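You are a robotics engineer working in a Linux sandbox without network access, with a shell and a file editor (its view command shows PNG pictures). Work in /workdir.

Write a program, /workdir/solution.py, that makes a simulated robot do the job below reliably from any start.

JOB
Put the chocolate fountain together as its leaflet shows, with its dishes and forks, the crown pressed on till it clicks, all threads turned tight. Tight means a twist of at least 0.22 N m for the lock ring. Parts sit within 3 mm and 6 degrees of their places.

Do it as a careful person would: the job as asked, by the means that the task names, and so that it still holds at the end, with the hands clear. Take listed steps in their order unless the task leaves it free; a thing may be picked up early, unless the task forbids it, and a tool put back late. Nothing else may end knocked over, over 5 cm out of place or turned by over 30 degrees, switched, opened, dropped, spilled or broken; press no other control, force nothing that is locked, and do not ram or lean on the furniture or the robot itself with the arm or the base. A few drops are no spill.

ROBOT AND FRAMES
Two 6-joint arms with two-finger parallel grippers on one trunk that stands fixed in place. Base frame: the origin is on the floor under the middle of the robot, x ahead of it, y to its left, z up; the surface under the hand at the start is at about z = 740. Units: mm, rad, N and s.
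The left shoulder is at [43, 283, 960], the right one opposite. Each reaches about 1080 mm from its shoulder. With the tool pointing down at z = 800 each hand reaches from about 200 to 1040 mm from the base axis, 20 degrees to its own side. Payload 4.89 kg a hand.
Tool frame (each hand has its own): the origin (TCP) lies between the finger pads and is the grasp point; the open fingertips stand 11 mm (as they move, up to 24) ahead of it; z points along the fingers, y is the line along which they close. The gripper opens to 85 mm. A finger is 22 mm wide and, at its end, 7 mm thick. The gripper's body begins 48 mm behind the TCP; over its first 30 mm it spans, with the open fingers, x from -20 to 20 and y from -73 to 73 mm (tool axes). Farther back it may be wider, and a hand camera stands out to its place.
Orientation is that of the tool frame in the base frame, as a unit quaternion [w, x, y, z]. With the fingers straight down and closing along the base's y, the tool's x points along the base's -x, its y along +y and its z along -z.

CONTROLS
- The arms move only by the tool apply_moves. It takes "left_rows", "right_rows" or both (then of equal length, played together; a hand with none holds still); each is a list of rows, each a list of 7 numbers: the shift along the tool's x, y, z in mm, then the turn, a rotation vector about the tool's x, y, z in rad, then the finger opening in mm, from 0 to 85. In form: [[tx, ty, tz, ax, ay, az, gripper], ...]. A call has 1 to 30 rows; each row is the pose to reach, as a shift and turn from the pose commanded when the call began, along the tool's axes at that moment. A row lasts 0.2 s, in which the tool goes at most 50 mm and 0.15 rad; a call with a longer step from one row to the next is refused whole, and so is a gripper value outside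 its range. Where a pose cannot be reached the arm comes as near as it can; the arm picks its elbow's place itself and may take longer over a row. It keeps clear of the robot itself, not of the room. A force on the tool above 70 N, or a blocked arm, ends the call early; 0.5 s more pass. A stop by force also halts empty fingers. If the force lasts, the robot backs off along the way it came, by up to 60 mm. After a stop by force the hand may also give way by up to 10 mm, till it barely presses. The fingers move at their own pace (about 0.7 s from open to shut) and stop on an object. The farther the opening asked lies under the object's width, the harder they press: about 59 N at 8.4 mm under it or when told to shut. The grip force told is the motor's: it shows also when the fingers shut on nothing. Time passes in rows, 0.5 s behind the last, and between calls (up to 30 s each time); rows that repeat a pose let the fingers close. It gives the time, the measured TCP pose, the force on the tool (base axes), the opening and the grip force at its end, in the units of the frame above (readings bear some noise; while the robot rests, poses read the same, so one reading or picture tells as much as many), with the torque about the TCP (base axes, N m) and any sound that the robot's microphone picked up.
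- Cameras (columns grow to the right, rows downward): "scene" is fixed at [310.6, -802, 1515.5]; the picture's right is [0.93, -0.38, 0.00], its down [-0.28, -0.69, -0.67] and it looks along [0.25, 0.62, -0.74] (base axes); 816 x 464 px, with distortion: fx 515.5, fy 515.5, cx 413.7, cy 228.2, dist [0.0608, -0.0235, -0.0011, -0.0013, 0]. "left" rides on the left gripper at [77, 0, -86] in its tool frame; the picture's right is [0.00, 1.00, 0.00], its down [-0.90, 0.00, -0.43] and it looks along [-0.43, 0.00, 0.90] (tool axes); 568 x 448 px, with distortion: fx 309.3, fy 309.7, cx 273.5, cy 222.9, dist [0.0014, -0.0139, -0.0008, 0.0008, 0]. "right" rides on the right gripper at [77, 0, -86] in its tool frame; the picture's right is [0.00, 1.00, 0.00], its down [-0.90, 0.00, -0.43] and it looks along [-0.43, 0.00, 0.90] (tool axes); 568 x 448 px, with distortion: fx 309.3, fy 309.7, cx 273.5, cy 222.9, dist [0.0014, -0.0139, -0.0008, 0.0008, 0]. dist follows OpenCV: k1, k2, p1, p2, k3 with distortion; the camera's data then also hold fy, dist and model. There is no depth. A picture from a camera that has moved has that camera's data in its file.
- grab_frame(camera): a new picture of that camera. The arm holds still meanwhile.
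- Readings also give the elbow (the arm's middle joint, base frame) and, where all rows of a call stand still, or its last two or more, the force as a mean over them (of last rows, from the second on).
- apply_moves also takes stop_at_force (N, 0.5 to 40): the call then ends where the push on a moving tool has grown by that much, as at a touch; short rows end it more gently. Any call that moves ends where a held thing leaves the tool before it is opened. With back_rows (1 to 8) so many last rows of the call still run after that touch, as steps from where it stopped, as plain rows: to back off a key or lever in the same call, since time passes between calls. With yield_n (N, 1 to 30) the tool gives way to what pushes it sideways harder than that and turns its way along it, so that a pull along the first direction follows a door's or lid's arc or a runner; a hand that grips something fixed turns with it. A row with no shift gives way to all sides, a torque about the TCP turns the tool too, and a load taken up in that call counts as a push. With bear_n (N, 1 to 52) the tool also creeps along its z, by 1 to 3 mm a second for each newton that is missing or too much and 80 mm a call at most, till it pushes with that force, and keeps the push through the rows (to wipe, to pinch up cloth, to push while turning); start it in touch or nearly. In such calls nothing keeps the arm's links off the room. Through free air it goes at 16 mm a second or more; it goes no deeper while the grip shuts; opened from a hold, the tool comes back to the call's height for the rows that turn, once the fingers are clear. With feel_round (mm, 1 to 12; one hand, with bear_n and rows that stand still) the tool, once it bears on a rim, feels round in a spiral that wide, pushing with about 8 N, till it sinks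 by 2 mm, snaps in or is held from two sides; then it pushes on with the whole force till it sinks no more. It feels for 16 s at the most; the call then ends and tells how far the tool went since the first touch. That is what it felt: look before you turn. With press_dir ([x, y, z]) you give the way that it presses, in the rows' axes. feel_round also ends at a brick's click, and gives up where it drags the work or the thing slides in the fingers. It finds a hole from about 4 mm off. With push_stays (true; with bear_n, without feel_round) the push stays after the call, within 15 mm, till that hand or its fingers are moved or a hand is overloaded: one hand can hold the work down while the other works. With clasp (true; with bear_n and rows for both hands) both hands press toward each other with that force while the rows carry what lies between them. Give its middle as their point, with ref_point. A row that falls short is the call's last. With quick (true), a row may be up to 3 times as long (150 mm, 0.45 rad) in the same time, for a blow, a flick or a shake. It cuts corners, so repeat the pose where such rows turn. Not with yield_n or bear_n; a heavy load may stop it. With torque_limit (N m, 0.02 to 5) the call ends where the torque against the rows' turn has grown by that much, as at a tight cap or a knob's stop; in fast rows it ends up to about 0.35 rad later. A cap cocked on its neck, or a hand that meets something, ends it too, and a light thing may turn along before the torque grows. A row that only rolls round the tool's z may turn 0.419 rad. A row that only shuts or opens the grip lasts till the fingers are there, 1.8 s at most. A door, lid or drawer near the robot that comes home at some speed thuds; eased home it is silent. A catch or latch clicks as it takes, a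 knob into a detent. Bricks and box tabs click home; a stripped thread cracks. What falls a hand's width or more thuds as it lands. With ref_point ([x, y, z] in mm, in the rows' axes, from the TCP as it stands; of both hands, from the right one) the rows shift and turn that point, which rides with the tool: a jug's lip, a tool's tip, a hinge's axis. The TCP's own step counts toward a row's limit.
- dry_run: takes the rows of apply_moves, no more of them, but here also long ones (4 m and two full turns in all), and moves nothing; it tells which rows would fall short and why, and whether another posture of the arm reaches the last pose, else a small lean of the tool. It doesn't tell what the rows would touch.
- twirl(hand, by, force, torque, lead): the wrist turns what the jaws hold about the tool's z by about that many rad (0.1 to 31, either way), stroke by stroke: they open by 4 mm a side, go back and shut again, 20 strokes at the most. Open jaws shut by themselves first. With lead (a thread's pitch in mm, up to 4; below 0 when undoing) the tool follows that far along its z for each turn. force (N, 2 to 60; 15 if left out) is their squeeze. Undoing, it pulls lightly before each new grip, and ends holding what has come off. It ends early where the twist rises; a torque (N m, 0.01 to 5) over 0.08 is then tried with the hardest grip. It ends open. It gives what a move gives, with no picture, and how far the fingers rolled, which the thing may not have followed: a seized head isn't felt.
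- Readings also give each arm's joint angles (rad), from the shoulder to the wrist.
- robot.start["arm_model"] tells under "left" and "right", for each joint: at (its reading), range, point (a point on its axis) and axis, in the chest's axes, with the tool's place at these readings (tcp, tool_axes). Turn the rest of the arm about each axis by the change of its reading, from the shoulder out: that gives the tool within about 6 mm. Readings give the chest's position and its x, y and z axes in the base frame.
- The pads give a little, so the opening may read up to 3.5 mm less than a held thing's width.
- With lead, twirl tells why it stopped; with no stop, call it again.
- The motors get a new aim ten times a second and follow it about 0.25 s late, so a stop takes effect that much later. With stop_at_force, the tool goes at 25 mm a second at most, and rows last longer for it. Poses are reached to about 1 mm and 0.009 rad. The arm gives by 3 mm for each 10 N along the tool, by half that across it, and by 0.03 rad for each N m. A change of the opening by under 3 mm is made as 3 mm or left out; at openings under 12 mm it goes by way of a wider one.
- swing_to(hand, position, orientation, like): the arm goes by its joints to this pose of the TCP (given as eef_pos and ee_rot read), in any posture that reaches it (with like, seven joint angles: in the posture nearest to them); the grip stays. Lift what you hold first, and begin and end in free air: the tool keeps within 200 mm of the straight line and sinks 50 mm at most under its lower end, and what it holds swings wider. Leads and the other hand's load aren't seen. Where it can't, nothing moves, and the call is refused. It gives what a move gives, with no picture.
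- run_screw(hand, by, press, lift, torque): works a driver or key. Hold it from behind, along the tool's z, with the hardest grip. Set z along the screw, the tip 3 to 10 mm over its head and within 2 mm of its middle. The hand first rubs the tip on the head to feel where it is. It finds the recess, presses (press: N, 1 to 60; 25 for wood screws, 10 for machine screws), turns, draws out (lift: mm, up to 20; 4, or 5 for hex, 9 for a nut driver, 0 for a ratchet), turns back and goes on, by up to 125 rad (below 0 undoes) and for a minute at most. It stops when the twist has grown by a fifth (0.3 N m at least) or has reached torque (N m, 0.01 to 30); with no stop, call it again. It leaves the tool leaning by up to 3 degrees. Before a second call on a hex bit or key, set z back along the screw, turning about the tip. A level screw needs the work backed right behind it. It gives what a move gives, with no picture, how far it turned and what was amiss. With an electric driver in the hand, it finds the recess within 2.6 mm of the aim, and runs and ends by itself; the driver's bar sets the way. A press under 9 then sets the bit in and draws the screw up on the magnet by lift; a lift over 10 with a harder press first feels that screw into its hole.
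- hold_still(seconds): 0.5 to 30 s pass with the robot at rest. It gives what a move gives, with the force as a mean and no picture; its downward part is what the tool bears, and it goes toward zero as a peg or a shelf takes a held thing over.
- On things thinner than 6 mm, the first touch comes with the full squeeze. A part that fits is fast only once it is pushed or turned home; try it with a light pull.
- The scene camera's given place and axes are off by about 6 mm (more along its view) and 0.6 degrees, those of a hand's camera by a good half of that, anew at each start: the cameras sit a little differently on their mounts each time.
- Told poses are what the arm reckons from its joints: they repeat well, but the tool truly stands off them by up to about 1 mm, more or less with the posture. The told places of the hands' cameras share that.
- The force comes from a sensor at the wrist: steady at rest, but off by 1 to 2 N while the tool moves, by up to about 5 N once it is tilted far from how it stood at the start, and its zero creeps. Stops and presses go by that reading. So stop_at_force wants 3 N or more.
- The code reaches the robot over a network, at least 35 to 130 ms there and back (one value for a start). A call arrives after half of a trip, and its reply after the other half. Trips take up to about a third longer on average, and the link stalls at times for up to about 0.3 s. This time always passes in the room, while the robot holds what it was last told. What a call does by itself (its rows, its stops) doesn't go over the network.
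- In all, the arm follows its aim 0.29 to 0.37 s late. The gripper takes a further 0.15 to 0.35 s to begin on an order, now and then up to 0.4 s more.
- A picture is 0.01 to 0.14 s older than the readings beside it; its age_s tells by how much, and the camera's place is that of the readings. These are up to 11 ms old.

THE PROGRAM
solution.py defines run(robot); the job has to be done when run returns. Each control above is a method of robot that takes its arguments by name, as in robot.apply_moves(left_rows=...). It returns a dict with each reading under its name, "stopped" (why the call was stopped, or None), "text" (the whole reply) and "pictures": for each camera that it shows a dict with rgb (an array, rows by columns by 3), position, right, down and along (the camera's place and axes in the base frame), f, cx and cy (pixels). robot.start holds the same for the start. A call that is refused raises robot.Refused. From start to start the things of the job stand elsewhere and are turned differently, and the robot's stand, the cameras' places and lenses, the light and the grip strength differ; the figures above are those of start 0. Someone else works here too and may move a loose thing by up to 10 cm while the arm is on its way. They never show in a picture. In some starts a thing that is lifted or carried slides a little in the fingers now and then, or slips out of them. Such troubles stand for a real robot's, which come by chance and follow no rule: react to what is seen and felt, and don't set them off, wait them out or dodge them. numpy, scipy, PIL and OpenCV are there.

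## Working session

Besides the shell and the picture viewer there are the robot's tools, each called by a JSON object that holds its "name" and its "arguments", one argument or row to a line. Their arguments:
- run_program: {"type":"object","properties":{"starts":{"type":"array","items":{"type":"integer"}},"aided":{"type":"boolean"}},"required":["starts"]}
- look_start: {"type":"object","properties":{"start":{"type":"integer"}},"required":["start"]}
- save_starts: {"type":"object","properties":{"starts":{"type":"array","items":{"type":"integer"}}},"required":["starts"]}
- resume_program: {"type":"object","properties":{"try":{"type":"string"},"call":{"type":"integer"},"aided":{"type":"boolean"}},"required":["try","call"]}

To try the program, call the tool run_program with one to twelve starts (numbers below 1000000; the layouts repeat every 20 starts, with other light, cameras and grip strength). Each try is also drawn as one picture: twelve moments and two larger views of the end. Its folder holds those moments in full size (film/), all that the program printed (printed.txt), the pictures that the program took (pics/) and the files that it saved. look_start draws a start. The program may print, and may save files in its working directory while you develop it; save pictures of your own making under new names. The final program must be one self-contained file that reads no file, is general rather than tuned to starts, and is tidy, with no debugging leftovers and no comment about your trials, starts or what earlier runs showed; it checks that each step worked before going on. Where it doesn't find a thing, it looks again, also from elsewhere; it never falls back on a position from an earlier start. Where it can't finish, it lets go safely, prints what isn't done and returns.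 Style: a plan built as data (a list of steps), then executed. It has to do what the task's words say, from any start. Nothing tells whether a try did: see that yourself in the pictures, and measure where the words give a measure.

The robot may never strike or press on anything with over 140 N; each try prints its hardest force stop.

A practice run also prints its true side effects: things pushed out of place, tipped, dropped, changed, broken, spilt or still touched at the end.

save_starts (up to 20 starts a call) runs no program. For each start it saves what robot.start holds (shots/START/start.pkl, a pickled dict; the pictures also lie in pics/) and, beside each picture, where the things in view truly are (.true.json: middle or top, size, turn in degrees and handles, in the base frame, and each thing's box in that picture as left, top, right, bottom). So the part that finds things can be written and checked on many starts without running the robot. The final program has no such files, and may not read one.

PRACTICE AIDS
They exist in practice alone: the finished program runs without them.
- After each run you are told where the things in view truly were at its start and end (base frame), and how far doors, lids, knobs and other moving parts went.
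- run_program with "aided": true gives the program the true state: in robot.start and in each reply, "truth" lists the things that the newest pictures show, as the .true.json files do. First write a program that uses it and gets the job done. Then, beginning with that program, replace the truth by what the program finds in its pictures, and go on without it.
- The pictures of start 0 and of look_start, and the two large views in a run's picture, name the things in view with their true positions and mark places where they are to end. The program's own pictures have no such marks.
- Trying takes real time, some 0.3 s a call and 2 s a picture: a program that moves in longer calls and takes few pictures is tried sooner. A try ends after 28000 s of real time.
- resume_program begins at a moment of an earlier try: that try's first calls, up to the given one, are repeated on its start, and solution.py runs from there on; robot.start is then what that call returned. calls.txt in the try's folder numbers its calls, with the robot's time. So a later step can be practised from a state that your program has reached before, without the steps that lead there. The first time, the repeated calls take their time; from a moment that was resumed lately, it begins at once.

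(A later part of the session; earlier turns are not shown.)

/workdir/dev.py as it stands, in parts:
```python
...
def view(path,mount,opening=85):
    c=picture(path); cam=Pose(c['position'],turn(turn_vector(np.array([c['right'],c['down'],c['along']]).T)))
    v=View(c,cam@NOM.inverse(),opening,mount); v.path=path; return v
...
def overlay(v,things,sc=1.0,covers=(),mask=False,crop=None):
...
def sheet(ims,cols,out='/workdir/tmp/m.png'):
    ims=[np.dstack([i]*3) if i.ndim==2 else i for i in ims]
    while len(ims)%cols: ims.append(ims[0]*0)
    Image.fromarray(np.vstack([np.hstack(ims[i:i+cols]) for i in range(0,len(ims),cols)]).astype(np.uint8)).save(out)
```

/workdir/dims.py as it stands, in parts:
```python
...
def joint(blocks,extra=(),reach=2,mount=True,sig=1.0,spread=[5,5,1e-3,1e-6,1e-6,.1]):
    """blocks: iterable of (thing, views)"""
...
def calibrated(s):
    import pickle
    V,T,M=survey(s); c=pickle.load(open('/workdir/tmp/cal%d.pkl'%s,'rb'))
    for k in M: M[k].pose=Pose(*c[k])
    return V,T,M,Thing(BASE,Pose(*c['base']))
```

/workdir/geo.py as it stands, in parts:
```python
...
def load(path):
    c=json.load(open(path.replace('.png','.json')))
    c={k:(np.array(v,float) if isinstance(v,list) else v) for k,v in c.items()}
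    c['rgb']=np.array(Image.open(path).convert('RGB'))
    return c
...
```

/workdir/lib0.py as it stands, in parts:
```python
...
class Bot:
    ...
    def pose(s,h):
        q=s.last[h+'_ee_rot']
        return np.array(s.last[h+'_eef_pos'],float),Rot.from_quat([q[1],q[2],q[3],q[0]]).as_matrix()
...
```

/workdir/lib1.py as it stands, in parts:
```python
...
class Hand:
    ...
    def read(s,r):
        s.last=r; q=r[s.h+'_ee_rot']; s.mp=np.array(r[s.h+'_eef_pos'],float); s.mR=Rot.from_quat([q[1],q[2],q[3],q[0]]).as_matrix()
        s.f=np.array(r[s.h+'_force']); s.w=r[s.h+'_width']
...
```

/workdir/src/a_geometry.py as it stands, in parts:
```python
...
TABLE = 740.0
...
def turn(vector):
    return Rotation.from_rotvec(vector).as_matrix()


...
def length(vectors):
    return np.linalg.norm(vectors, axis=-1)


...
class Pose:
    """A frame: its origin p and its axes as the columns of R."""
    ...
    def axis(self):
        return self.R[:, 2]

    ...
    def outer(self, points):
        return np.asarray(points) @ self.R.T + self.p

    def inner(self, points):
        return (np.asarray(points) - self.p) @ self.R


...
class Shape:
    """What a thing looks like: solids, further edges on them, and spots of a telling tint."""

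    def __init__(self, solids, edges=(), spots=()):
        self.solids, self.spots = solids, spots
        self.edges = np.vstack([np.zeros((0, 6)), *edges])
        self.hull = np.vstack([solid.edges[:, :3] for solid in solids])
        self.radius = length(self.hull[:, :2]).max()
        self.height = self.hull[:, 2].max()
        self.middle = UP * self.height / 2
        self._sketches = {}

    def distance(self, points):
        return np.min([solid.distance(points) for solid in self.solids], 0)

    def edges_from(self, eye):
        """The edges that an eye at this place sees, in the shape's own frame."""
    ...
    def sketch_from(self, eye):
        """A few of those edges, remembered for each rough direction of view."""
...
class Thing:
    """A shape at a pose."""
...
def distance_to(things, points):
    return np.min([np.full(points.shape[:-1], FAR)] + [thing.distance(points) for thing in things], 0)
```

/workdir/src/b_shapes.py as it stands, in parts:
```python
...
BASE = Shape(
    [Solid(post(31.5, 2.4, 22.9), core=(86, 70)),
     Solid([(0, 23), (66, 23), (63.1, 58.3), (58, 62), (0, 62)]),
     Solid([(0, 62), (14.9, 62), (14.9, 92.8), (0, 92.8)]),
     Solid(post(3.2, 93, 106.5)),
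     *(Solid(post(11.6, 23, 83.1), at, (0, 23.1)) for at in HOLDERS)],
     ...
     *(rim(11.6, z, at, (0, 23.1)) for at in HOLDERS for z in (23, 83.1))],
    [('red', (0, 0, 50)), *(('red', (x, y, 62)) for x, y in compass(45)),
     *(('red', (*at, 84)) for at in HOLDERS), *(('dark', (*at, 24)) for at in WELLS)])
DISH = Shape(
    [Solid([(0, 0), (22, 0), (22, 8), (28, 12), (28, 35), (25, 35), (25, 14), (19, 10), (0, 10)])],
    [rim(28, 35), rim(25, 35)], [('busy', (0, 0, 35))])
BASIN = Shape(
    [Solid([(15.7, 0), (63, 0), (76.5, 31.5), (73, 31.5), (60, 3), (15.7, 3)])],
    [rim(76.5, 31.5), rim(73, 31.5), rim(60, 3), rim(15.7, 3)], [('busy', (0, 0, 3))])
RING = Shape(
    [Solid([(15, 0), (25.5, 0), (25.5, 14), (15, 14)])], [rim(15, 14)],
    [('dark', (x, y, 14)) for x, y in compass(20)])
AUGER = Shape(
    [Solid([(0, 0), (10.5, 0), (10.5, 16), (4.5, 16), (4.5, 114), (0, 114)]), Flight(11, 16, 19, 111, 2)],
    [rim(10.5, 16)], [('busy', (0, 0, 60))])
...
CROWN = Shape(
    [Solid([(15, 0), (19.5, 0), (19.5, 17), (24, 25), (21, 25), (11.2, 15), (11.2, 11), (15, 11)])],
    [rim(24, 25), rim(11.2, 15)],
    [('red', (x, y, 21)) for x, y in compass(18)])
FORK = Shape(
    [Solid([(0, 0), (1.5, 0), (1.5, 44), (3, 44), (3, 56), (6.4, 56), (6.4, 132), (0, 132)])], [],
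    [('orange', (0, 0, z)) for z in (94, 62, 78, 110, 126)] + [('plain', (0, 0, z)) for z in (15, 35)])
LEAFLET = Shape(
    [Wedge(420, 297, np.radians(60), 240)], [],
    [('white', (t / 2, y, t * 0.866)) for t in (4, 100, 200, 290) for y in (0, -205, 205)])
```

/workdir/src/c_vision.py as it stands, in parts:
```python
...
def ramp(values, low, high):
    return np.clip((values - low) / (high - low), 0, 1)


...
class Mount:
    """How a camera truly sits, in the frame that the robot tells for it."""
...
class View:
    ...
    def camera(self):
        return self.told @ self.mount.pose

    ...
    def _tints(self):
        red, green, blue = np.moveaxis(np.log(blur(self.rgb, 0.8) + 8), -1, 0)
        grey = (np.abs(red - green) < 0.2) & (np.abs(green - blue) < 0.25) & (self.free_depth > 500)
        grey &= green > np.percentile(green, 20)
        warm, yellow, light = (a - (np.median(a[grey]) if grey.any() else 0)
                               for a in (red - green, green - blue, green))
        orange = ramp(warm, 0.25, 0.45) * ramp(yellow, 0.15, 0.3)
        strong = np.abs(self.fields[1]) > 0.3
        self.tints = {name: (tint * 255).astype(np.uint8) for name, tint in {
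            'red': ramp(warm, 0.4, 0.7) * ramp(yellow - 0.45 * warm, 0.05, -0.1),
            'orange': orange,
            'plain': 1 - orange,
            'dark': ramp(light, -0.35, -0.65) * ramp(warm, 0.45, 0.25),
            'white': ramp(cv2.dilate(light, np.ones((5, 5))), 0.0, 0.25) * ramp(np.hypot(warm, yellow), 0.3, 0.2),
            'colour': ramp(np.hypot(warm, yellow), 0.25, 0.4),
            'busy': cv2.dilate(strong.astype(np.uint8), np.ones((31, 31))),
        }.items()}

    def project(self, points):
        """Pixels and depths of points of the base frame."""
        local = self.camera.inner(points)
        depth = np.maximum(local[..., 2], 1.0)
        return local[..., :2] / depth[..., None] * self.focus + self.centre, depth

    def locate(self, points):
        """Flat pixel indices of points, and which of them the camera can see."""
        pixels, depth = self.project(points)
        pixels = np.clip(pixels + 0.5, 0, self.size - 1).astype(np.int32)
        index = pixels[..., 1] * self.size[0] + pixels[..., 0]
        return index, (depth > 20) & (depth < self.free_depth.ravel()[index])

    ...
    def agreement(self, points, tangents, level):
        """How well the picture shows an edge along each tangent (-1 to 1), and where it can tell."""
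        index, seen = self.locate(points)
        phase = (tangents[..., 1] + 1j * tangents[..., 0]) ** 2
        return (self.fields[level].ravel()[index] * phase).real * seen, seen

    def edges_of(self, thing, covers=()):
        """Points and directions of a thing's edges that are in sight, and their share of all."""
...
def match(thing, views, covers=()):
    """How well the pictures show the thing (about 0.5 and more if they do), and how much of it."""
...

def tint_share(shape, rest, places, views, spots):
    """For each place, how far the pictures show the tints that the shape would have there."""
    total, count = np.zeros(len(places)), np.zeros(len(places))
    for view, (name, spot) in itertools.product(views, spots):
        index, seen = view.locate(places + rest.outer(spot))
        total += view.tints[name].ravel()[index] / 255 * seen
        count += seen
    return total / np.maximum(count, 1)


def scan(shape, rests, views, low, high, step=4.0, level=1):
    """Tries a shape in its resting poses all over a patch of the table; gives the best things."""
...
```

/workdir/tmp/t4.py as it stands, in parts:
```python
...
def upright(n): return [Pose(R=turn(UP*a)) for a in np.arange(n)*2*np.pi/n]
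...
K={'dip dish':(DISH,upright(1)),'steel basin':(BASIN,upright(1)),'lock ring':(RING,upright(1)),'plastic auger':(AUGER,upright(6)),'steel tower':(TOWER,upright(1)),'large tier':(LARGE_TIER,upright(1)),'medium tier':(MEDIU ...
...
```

```bash
cd /workdir; cat > tmp/t5.py <<'E'
from dims import *
import pickle
from t4 import K
# poses from truth, then fitted; keep blocks in memory per shape by streaming
names=sys.argv[1:]
data={n:[] for n in names}
for s in range(0,20):
    V,T,M,b=calibrated(s)
    for v in V: v.fields=v.fields[:1]; v.tints=None; v.rgb=None
    for t in T:
        if t['name'] in names:
            shape=K[t['name']][0]
            for W in (V[:8],V[8:]):
                th=Thing(shape,Pose([*t['centre'][:2],TABLE]))
                W=[v for v in W if v.edges_of(th,[b])[2]>0.9 and length(v.camera.p-th.middle)<520]
                if len(W)<2: continue
                fit(th,W,[5,5,0,0,0,0],reaches=(2,1.5))
                crop=[]
                import copy
                for v in W:  # crop to save memory
                    px=v.project(th.pose.outer(shape.hull))[0]; lo=np.maximum(px.min(0)-12,0).astype(int); hi=np.minimum(px.max(0)+12,v.size).astype(int)
                    u=copy.copy(v); u.image=v.image[lo[1]:hi[1],lo[0]:hi[0]].copy(); u.free_depth=v.free_depth[lo[1]:hi[1],lo[0]:hi[0]].copy(); u.fields=None; u.centre=v.centre-lo; u.size=hi-lo; crop.append(u)
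                data[t['name']].append((th,crop))
for n in names:
    print(n,len(data[n])); joint(data[n],mount=False,spread=[5,5,1e-3,1e-6,1e-6,1e-6],reach=1.5)
E
cd tmp; ../py t5.py 'dip dish' 'steel basin' 'lock ring' 'steel tower' > o1 & ../py t5.py 'large tier' 'medium tier' 'small tier' 'fountain crown' > o2; wait; cat o1 o2
```

```text
dip dish 26
s0 (22,0) r -0.50(0.56)  s0 (28,12) r -0.88(0.22)  s0 (28,12) z -0.47(0.61)  s0 (28,35) r +0.16(0.10)  s0 (28,35) z -0.26(0.28)  s0 (25,35) r -0.48(0.10)  s0 (25,35) z -0.35(0.26)  s0 (25,14) r -0.48(0.71)
median res 0.2058190472285008
steel basin 15
s0 (15.7,0) r +0.27(0.38)  s0 (15.7,0) z +0.72(0.76)  s0 (63,0) r -0.65(0.52)  s0 (63,0) z +0.96(0.75)  s0 (76.5,31.5) r +0.05(0.08)  s0 (76.5,31.5) z -0.15(0.17)  s0 (73,31.5) r -1.02(0.10)  s0 (73,31.5) z -1.51(0.19)  s0 (60,3) r +1.45(0.16)  s0 (60,3) z +0.93(0.48)  s0 (15.7,3) r -0.20(0.16)  s0 (15.7,3) z -0.32(0.32)
median res 0.22534210709602231
lock ring 10
s0 (15,0) r +0.19(0.51)  s0 (25.5,0) r +0.07(0.36)  s0 (25.5,0) z +0.18(0.75)  s0 (25.5,14) r -0.09(0.34)  s0 (25.5,14) z -0.65(0.67)  s0 (15,14) r +0.04(0.22)  s0 (15,14) z -0.51(0.49)
median res 0.18820580320492458
steel tower 27
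s0 (23,0) r -0.22(0.25)  s0 (23,0) z -0.61(0.59)  s0 (23,40) r -0.34(0.14)  s0 (23,40) z +0.26(0.37)  s0 (20,40) r -0.15(0.31)  s0 (20,71) r -0.35(0.15)  s0 (20,71) z -0.51(0.34)  s0 (17,71) r +0.39(0.32)  s0 (17,101) r +0.01(0.16)  s0 (17,101) z -1.32(0.40)  s0 (14.8,101) r +0.35(0.27)  s0 (14.8,132) r +0.01(0.12)  s0 (14.8,132) z -0.52(0.25)  s0 (11.5,132) r -0.16(0.12)  s0 (11.5,132) z -0.19(0.20)
median res 0.3314792969740442
large tier 9
s0 (57,0) r -0.18(0.13)  s0 (57,0) z -0.36(0.31)  s0 (50,8.5) r -0.00(0.76)  s0 (50,8.5) z +0.02(0.77)  s0 (23.7,22) r -0.25(0.59)  s0 (23.7,34) r -0.03(0.19)  s0 (23.7,34) z -0.36(0.35)  s0 (20,34) r -0.20(0.18)  s0 (20,34) z -0.17(0.35)  s0 (20,20) r -0.33(0.51)  s0 (20,20) z -0.57(0.71)
median res 0.2519864994931473
medium tier 18
s0 (47,0) r -0.24(0.10)  s0 (47,0) z -0.06(0.26)  s0 (41,7.5) r +0.41(0.76)  s0 (21,20) r -0.35(0.47)  s0 (21,32) r +0.28(0.15)  s0 (21,32) z -0.48(0.31)  s0 (17.3,32) r -0.12(0.13)  s0 (17.3,32) z -0.13(0.30)  s0 (17.3,18) r -0.16(0.38)  s0 (17.3,18) z -0.61(0.67)
median res 0.2942186091048777
small tier 13
s0 (37,0) r -0.04(0.14)  s0 (37,0) z +0.05(0.41)  s0 (33,6.5) r +0.21(0.68)  s0 (18.6,18) r -0.28(0.52)  s0 (18.6,30) r +0.47(0.17)  s0 (18.6,30) z -0.48(0.41)  s0 (14.8,30) r +0.07(0.17)  s0 (14.8,30) z -0.11(0.43)  s0 (14.8,16) r -0.09(0.47)  s0 (14.8,16) z -0.29(0.79)
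median res 0.33018271017747747
fountain crown 6
s0 (19.5,0) r -0.07(0.52)  s0 (24,25) r -0.86(0.19)  s0 (24,25) z +0.29(0.55)  s0 (11.2,15) r +0.08(0.32)  s0 (11.2,15) z -0.64(0.72)  s0 (11.2,11) r +0.16(0.52)
median res 0.2813191456359736
```

```bash
cd /workdir; python3 - <<'E'
p='src/b_shapes.py'; s=open(p).read()
s=s.replace("(28, 12), (28, 35), (25, 35), (25, 14), (19, 10), (0, 10)","(27.6, 12), (28, 35), (24.7, 35), (24.7, 14), (19, 10), (0, 10)").replace("rim(25, 35)","rim(24.7, 35)")
s=s.replace("(73, 31.5), (60, 3), (15.7, 3)","(73, 31.5), (61.3, 3), (15.7, 3)").replace("rim(73, 31.5), rim(60, 3)","rim(72.2, 30.3), rim(61.3, 3.3)")
s=s.replace("(24, 25), (21, 25)","(23.3, 25), (21, 25)").replace("rim(24, 25)","rim(23.3, 25)")
open(p,'w').write(s)
E
cat > tmp/t6.py <<'E'
from dims import *
from t4 import K,upright
d=json.load(open('/workdir/tmp/idx8.json')); os.chdir('/workdir')
M={'left':Mount(),'right':Mount()}
b=Thing(BASE,Pose([692,-38,740],turn(UP*np.radians(-91))))
for h in M:
    V=[view(f,M[h]) for f in d[h+' cal']]; print(fit(b,V,[10,10,0,0,0,.1],reaches=(10,8,6,4,3,2,1.5,1.5),calibrate=True),b.pose.p,M[h].pose.p)
TR=json.load(open('shots/0/pics/000_scene.true.json'))['things']
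ims=[];ims2=[]
W={'dip dish':56,'lock ring':51,'fountain crown':47.6,'medium tier':42,'small tier':37,'large tier':47,'plastic auger':21.6,'steel tower':29.6}
for k in d:
    if k.endswith('table'):
        h=k.split()[0]; name=k[len(h)+1:-6]; shape,rests=K[name]
        v=view(d[k][0],M[h]); c=[t['centre'] for t in TR if t['name']==name]; c=np.array(min(c,key=lambda c:length(v.project(np.array(c))[0]-v.centre)))
        t0=time.time(); C=scan(shape,upright(12) if shape is AUGER else rests,[v],c[:2]-20,c[:2]+20,step=2)[0]; yaw=.5*(shape is AUGER)
        r=fit(C,[v],[5,5,0,0,0,yaw]); p0=C.pose.p.copy()
        ims.append(overlay(v,[C],2.0,crop=420))
        v=view(d[k[:-5]+'held'][0],M[h],W[name]); r2=fit(C,[v],[3,3,3,.05,.05,yaw])
        print(name,'%.2f %.2f'%(r[0],r2[0]),p0-c,C.pose.p-c,np.degrees(C.pose.axis[:2]),'%.1f'%(time.time()-t0))
        ims2.append(overlay(v,[C],1.7,crop=420))
sheet(ims+ims2,4)
E
cd tmp; ../py t6.py
```

```text
(np.float64(0.6124471374622051), np.float64(7.56529566623862)) [692.08 -36.86 740.  ] [-1.49  1.1   1.31]
(np.float64(0.6652765909055439), np.float64(7.592403529044111)) [691.42 -38.15 740.  ] [ 0.08 -1.64 -1.05]
dip dish 0.72 0.55 [ -0.15  -0.21 -17.  ] [ -0.52   0.25 -17.8 ] [-0.05  0.27] 0.1
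lock ring 0.55 0.56 [-0.89 -0.39 -7.  ] [-1.36  1.65 -7.43] [0.1 0.1] 0.1Traceback (most recent call last):
  File "/workdir/tmp/t6.py", line 15, in <module>
    t0=time.time(); C=scan(shape,upright(12) if shape is AUGER else rests,[v],c[:2]-20,c[:2]+20,step=2)[0]; yaw=.5*(shape is AUGER)
                      ~~~~~~~~~~~~~~~~~~~~~~~~~~~~~~~~~~~~~~~~~~~~~~~~~~~~~~~~~~~~~~~~~~~~~~~~~~~~~~~~~^^^
IndexError: list index out of range
```

View /workdir/tmp/m.png

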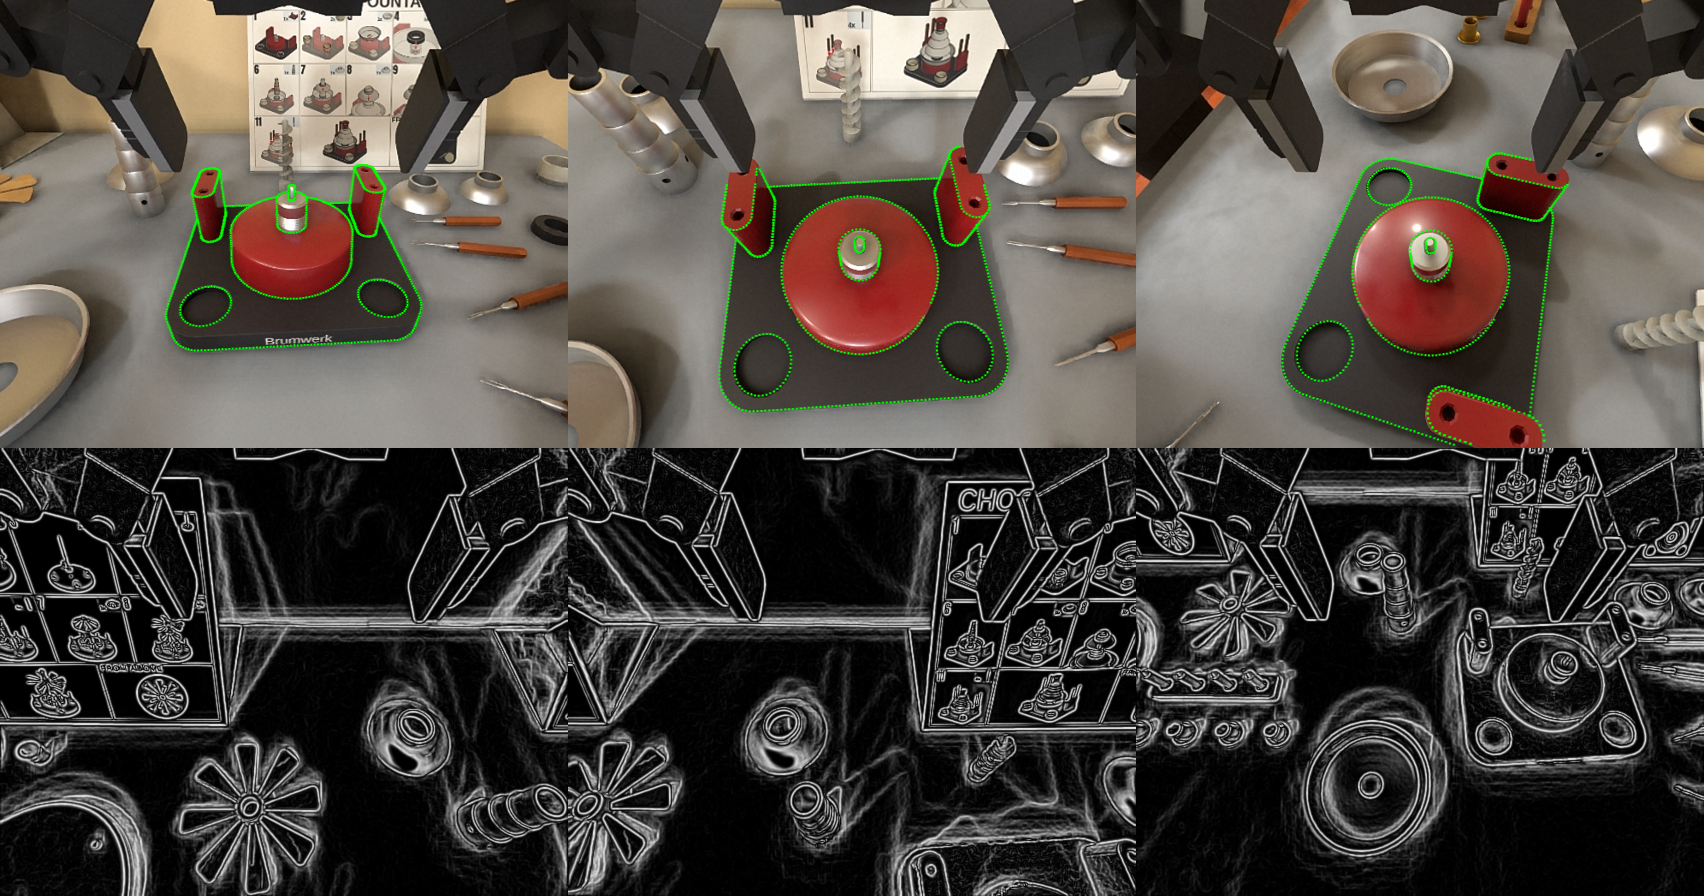

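```bash
cd /workdir; cat > tmp/t7.py <<'E'
from dev import *
d=json.load(open('/workdir/tmp/idx8.json'))
ims=[]
for f in d['right fountain crown table']+d['right fountain crown held']:
    v=view(f,Mount()); ims+=[v.rgb[::-1,::-1],np.dstack([v.tints[k] for k in('red','orange','dark')])[::-1,::-1]]
    print(v.project(np.array([841,-463,760.]))[0])
sheet([cv2.resize(np.ascontiguousarray(i),None,fx=.75,fy=.75) for i in ims],4)
E
./py tmp/t7.py
```

```text
[ 730.29 -205.51]
[255.65 223.1 ]
[266.54 206.46]
[273.27 281.5 ]
```

View /workdir/tmp/m.png

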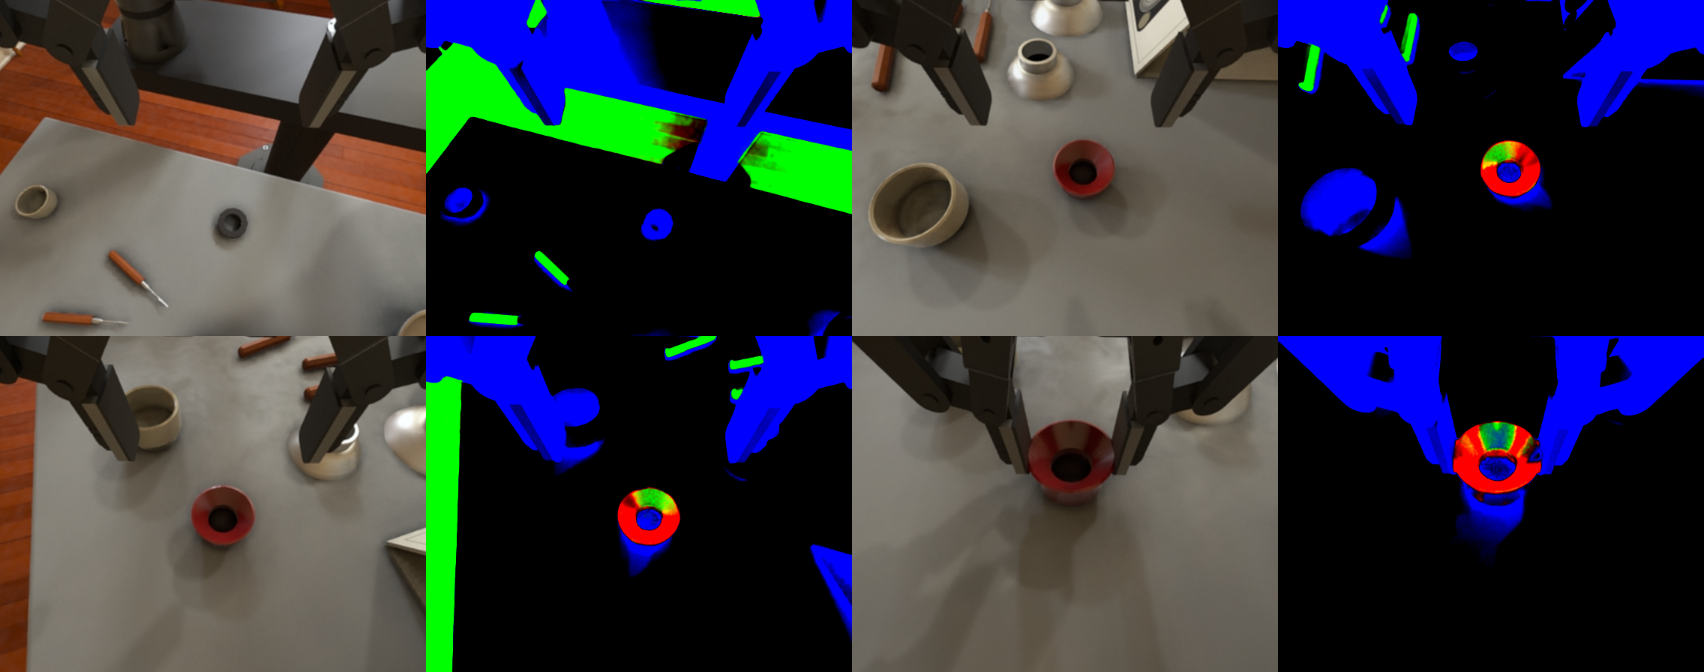

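```bash
cd /workdir; python3 - <<'E'
p='src/c_vision.py'; s=open(p).read()
s=s.replace("""        strong = np.abs(self.fields[1]) > 0.3
""","")
s=s.replace("""            'busy': cv2.dilate(strong.astype(np.uint8), np.ones((31, 31))),
""","""            'busy': np.abs(self.fields[1]) > 0.3,
""")
s=s.replace("'red': ramp(warm, 0.4, 0.7) * ramp(yellow - 0.45 * warm, 0.05, -0.1),","'red': ramp(warm, 0.3, 0.55) * ramp(yellow - 0.45 * warm, 0.12, -0.02),")
a=s.index('def tint_share'); 
s=s[:a]+'''def tint_share(views, spots, pose, shifts=np.zeros((1, 3)), slack=0):
    """How far the pictures show the spots' tints, for the pose moved by each of the shifts."""
    total, count = np.full(len(shifts), 1e-3), np.full(len(shifts), 1e-3)
    for view, (name, spot) in itertools.product(views, spots):
        tint = cv2.dilate(view.tints[name], np.ones((slack, slack))) if slack else view.tints[name]
        index, seen = view.locate(pose.outer(spot) + shifts)
        total += tint.ravel()[index] / 255 * seen
        count += seen
    return total / count * ((count > 0.5) | (not spots))


def merit(thing, views, covers=()):
    """How sure it is that the thing is there, by its edges, its tints and how much of it is seen."""
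    quality, coverage = match(thing, views, covers)
    return quality * coverage / (coverage + 0.5) * np.sqrt(tint_share(views, thing.shape.spots, thing.pose)[0])


def scan(shape, rests, views, low, high, taken=(), step=4.0, level=1, count=8):
    """Tries a shape in its resting poses all over a patch of the table; gives the likeliest."""
    x, y = np.meshgrid(np.arange(low[0], high[0], step), np.arange(low[1], high[1], step))
    grid = np.c_[x.ravel(), y.ravel(), np.full(x.size, TABLE)]
    trials, sieved = [], {}
    for rest in rests:
        mark = rest.outer(shape.mark[1])
        key = tuple(mark.round())
        if key not in sieved:
            places = grid[distance_to(taken, grid + mark) > 0]
            sieved[key] = places[tint_share(views, [shape.mark], rest, places, slack=27) > 0.6]
        tinted = tint_share(views, shape.spots, rest, sieved[key])
        places, tinted = sieved[key][tinted > 0.5], tinted[tinted > 0.5]
        cells = np.floor(places[:, :2] / 70) @ [1000, 1]
        for cell in np.unique(cells):
            here = places[cells == cell]
            pose, shifts = rest + here.mean(0), here - here.mean(0)
            total, coverage = np.zeros(len(here)), np.full(len(here), 0.5)
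            for view in views:
                edges = shape.sketch_from(pose.inner(view.camera.p))
                points = pose.outer(edges[:, :3])
                if view.locate(points)[1].mean() > 0.1:
                    tangents = view.tangents(points, edges[:, 3:] @ pose.R.T)
                    values, seen = view.agreement(points + shifts[:, None], tangents, level)
                    total += values.mean(1)
                    coverage += seen.mean(1)
            scores = total / coverage * tinted[cells == cell]
            trials += [(scores[i], pose + shifts[i]) for i in np.argsort(-scores)[:3]]
    things = []
    for _, pose in sorted(trials, key=lambda trial: -trial[0]):
        thing = Thing(shape, pose)
        if len(things) < count and all(length(thing.middle - other.middle) > 4 * step for other in things):
            things.append(thing)
    return things


'''
open(p,'w').write(s)
p='src/a_geometry.py'; s=open(p).read()
s=s.replace('''    """What a thing looks like: solids, further edges on them, and spots of a telling tint."""

    def __init__(self, solids, edges=(), spots=()):
        self.solids, self.spots = solids, spots
''','''    """What a thing looks like: solids, further edges on them, and spots of a telling tint.

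    The mark is a spot near which its tint always shows; it rules out most places at a glance.
    """

    def __init__(self, solids, edges, mark, spots=()):
        self.solids, self.mark, self.spots = solids, mark, spots
''')
open(p,'w').write(s)
p='src/b_shapes.py'; s=open(p).read()
import re
s=re.sub(r"\[(\('busy', \(0, 0, \w+\)\))\]",r"\1",s)
s=s.replace("[('red', (0, 0, 50)), *(","('red', (0, 0, 50)),\n    [*(")
s=s.replace("    [('dark', (x, y, 14))","    ('dark', (0, 0, 7)), [('dark', (x, y, 14))").replace("    [('red', (x, y, 21))","    ('red', (0, 0, 20)), [('red', (x, y, 21))")
s=s.replace("    [('orange', (0, 0, z)) for z in (94, 62, 78, 110, 126)] + [('plain', (0, 0, z)) for z in (15, 35)])","    ('orange', (0, 0, 94)),\n    [('orange', (0, 0, z)) for z in (60, 76, 94, 112, 128)] + [('plain', (0, 0, z)) for z in (25, 46, 143)])")
s=s.replace("    [('white', (t / 2","    ('white', (0, 0, 0)), [('white', (t / 2")
open(p,'w').write(s)
E
sed -i 's/d\[k\]\[0\],M\[h\]); c=/d[k][-1],M[h]); c=/' tmp/t6.py; cd tmp; ../py t6.py
```

```text
(np.float64(0.6124471374622051), np.float64(7.56529566623862)) [692.08 -36.86 740.  ] [-1.49  1.1   1.31]
(np.float64(0.6652765909055439), np.float64(7.592403529044111)) [691.42 -38.15 740.  ] [ 0.08 -1.64 -1.05]
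dip dish 0.71 0.55 [ -0.15   0.06 -17.  ] [ -0.43   0.32 -17.75] [-0.14  0.18] 0.1
lock ring 0.56 0.54 [-0.4 -0.  -7. ] [-1.27  1.74 -7.33] [ 0.02 -0.04] 0.1
fountain crown 0.64 0.55 [  0.55  -1.02 -12.  ] [  0.2    0.05 -11.99] [ 0.83 -0.14] 0.1
medium tier 0.50 0.64 [  0.36  -0.16 -16.  ] [ -0.21  -0.94 -16.31] [0.34 0.11] 0.1
small tier 0.46 0.58 [ -0.47   0.04 -15.  ] [ -0.93   0.3  -15.34] [1.02 0.07] 0.1
large tier 0.49 0.58 [  0.62   0.91 -17.  ] [ -0.6    1.97 -17.39] [0.28 0.  ] 0.1
plastic auger 0.40 0.40 [ -0.15   1.13 -57.  ] [  0.27   1.34 -58.51] [-0.1  -0.57] 0.2
steel tower 0.46 0.42 [ -0.69   1.2  -66.  ] [  0.75   1.04 -66.3 ] [-0.37 -0.43] 0.1
```

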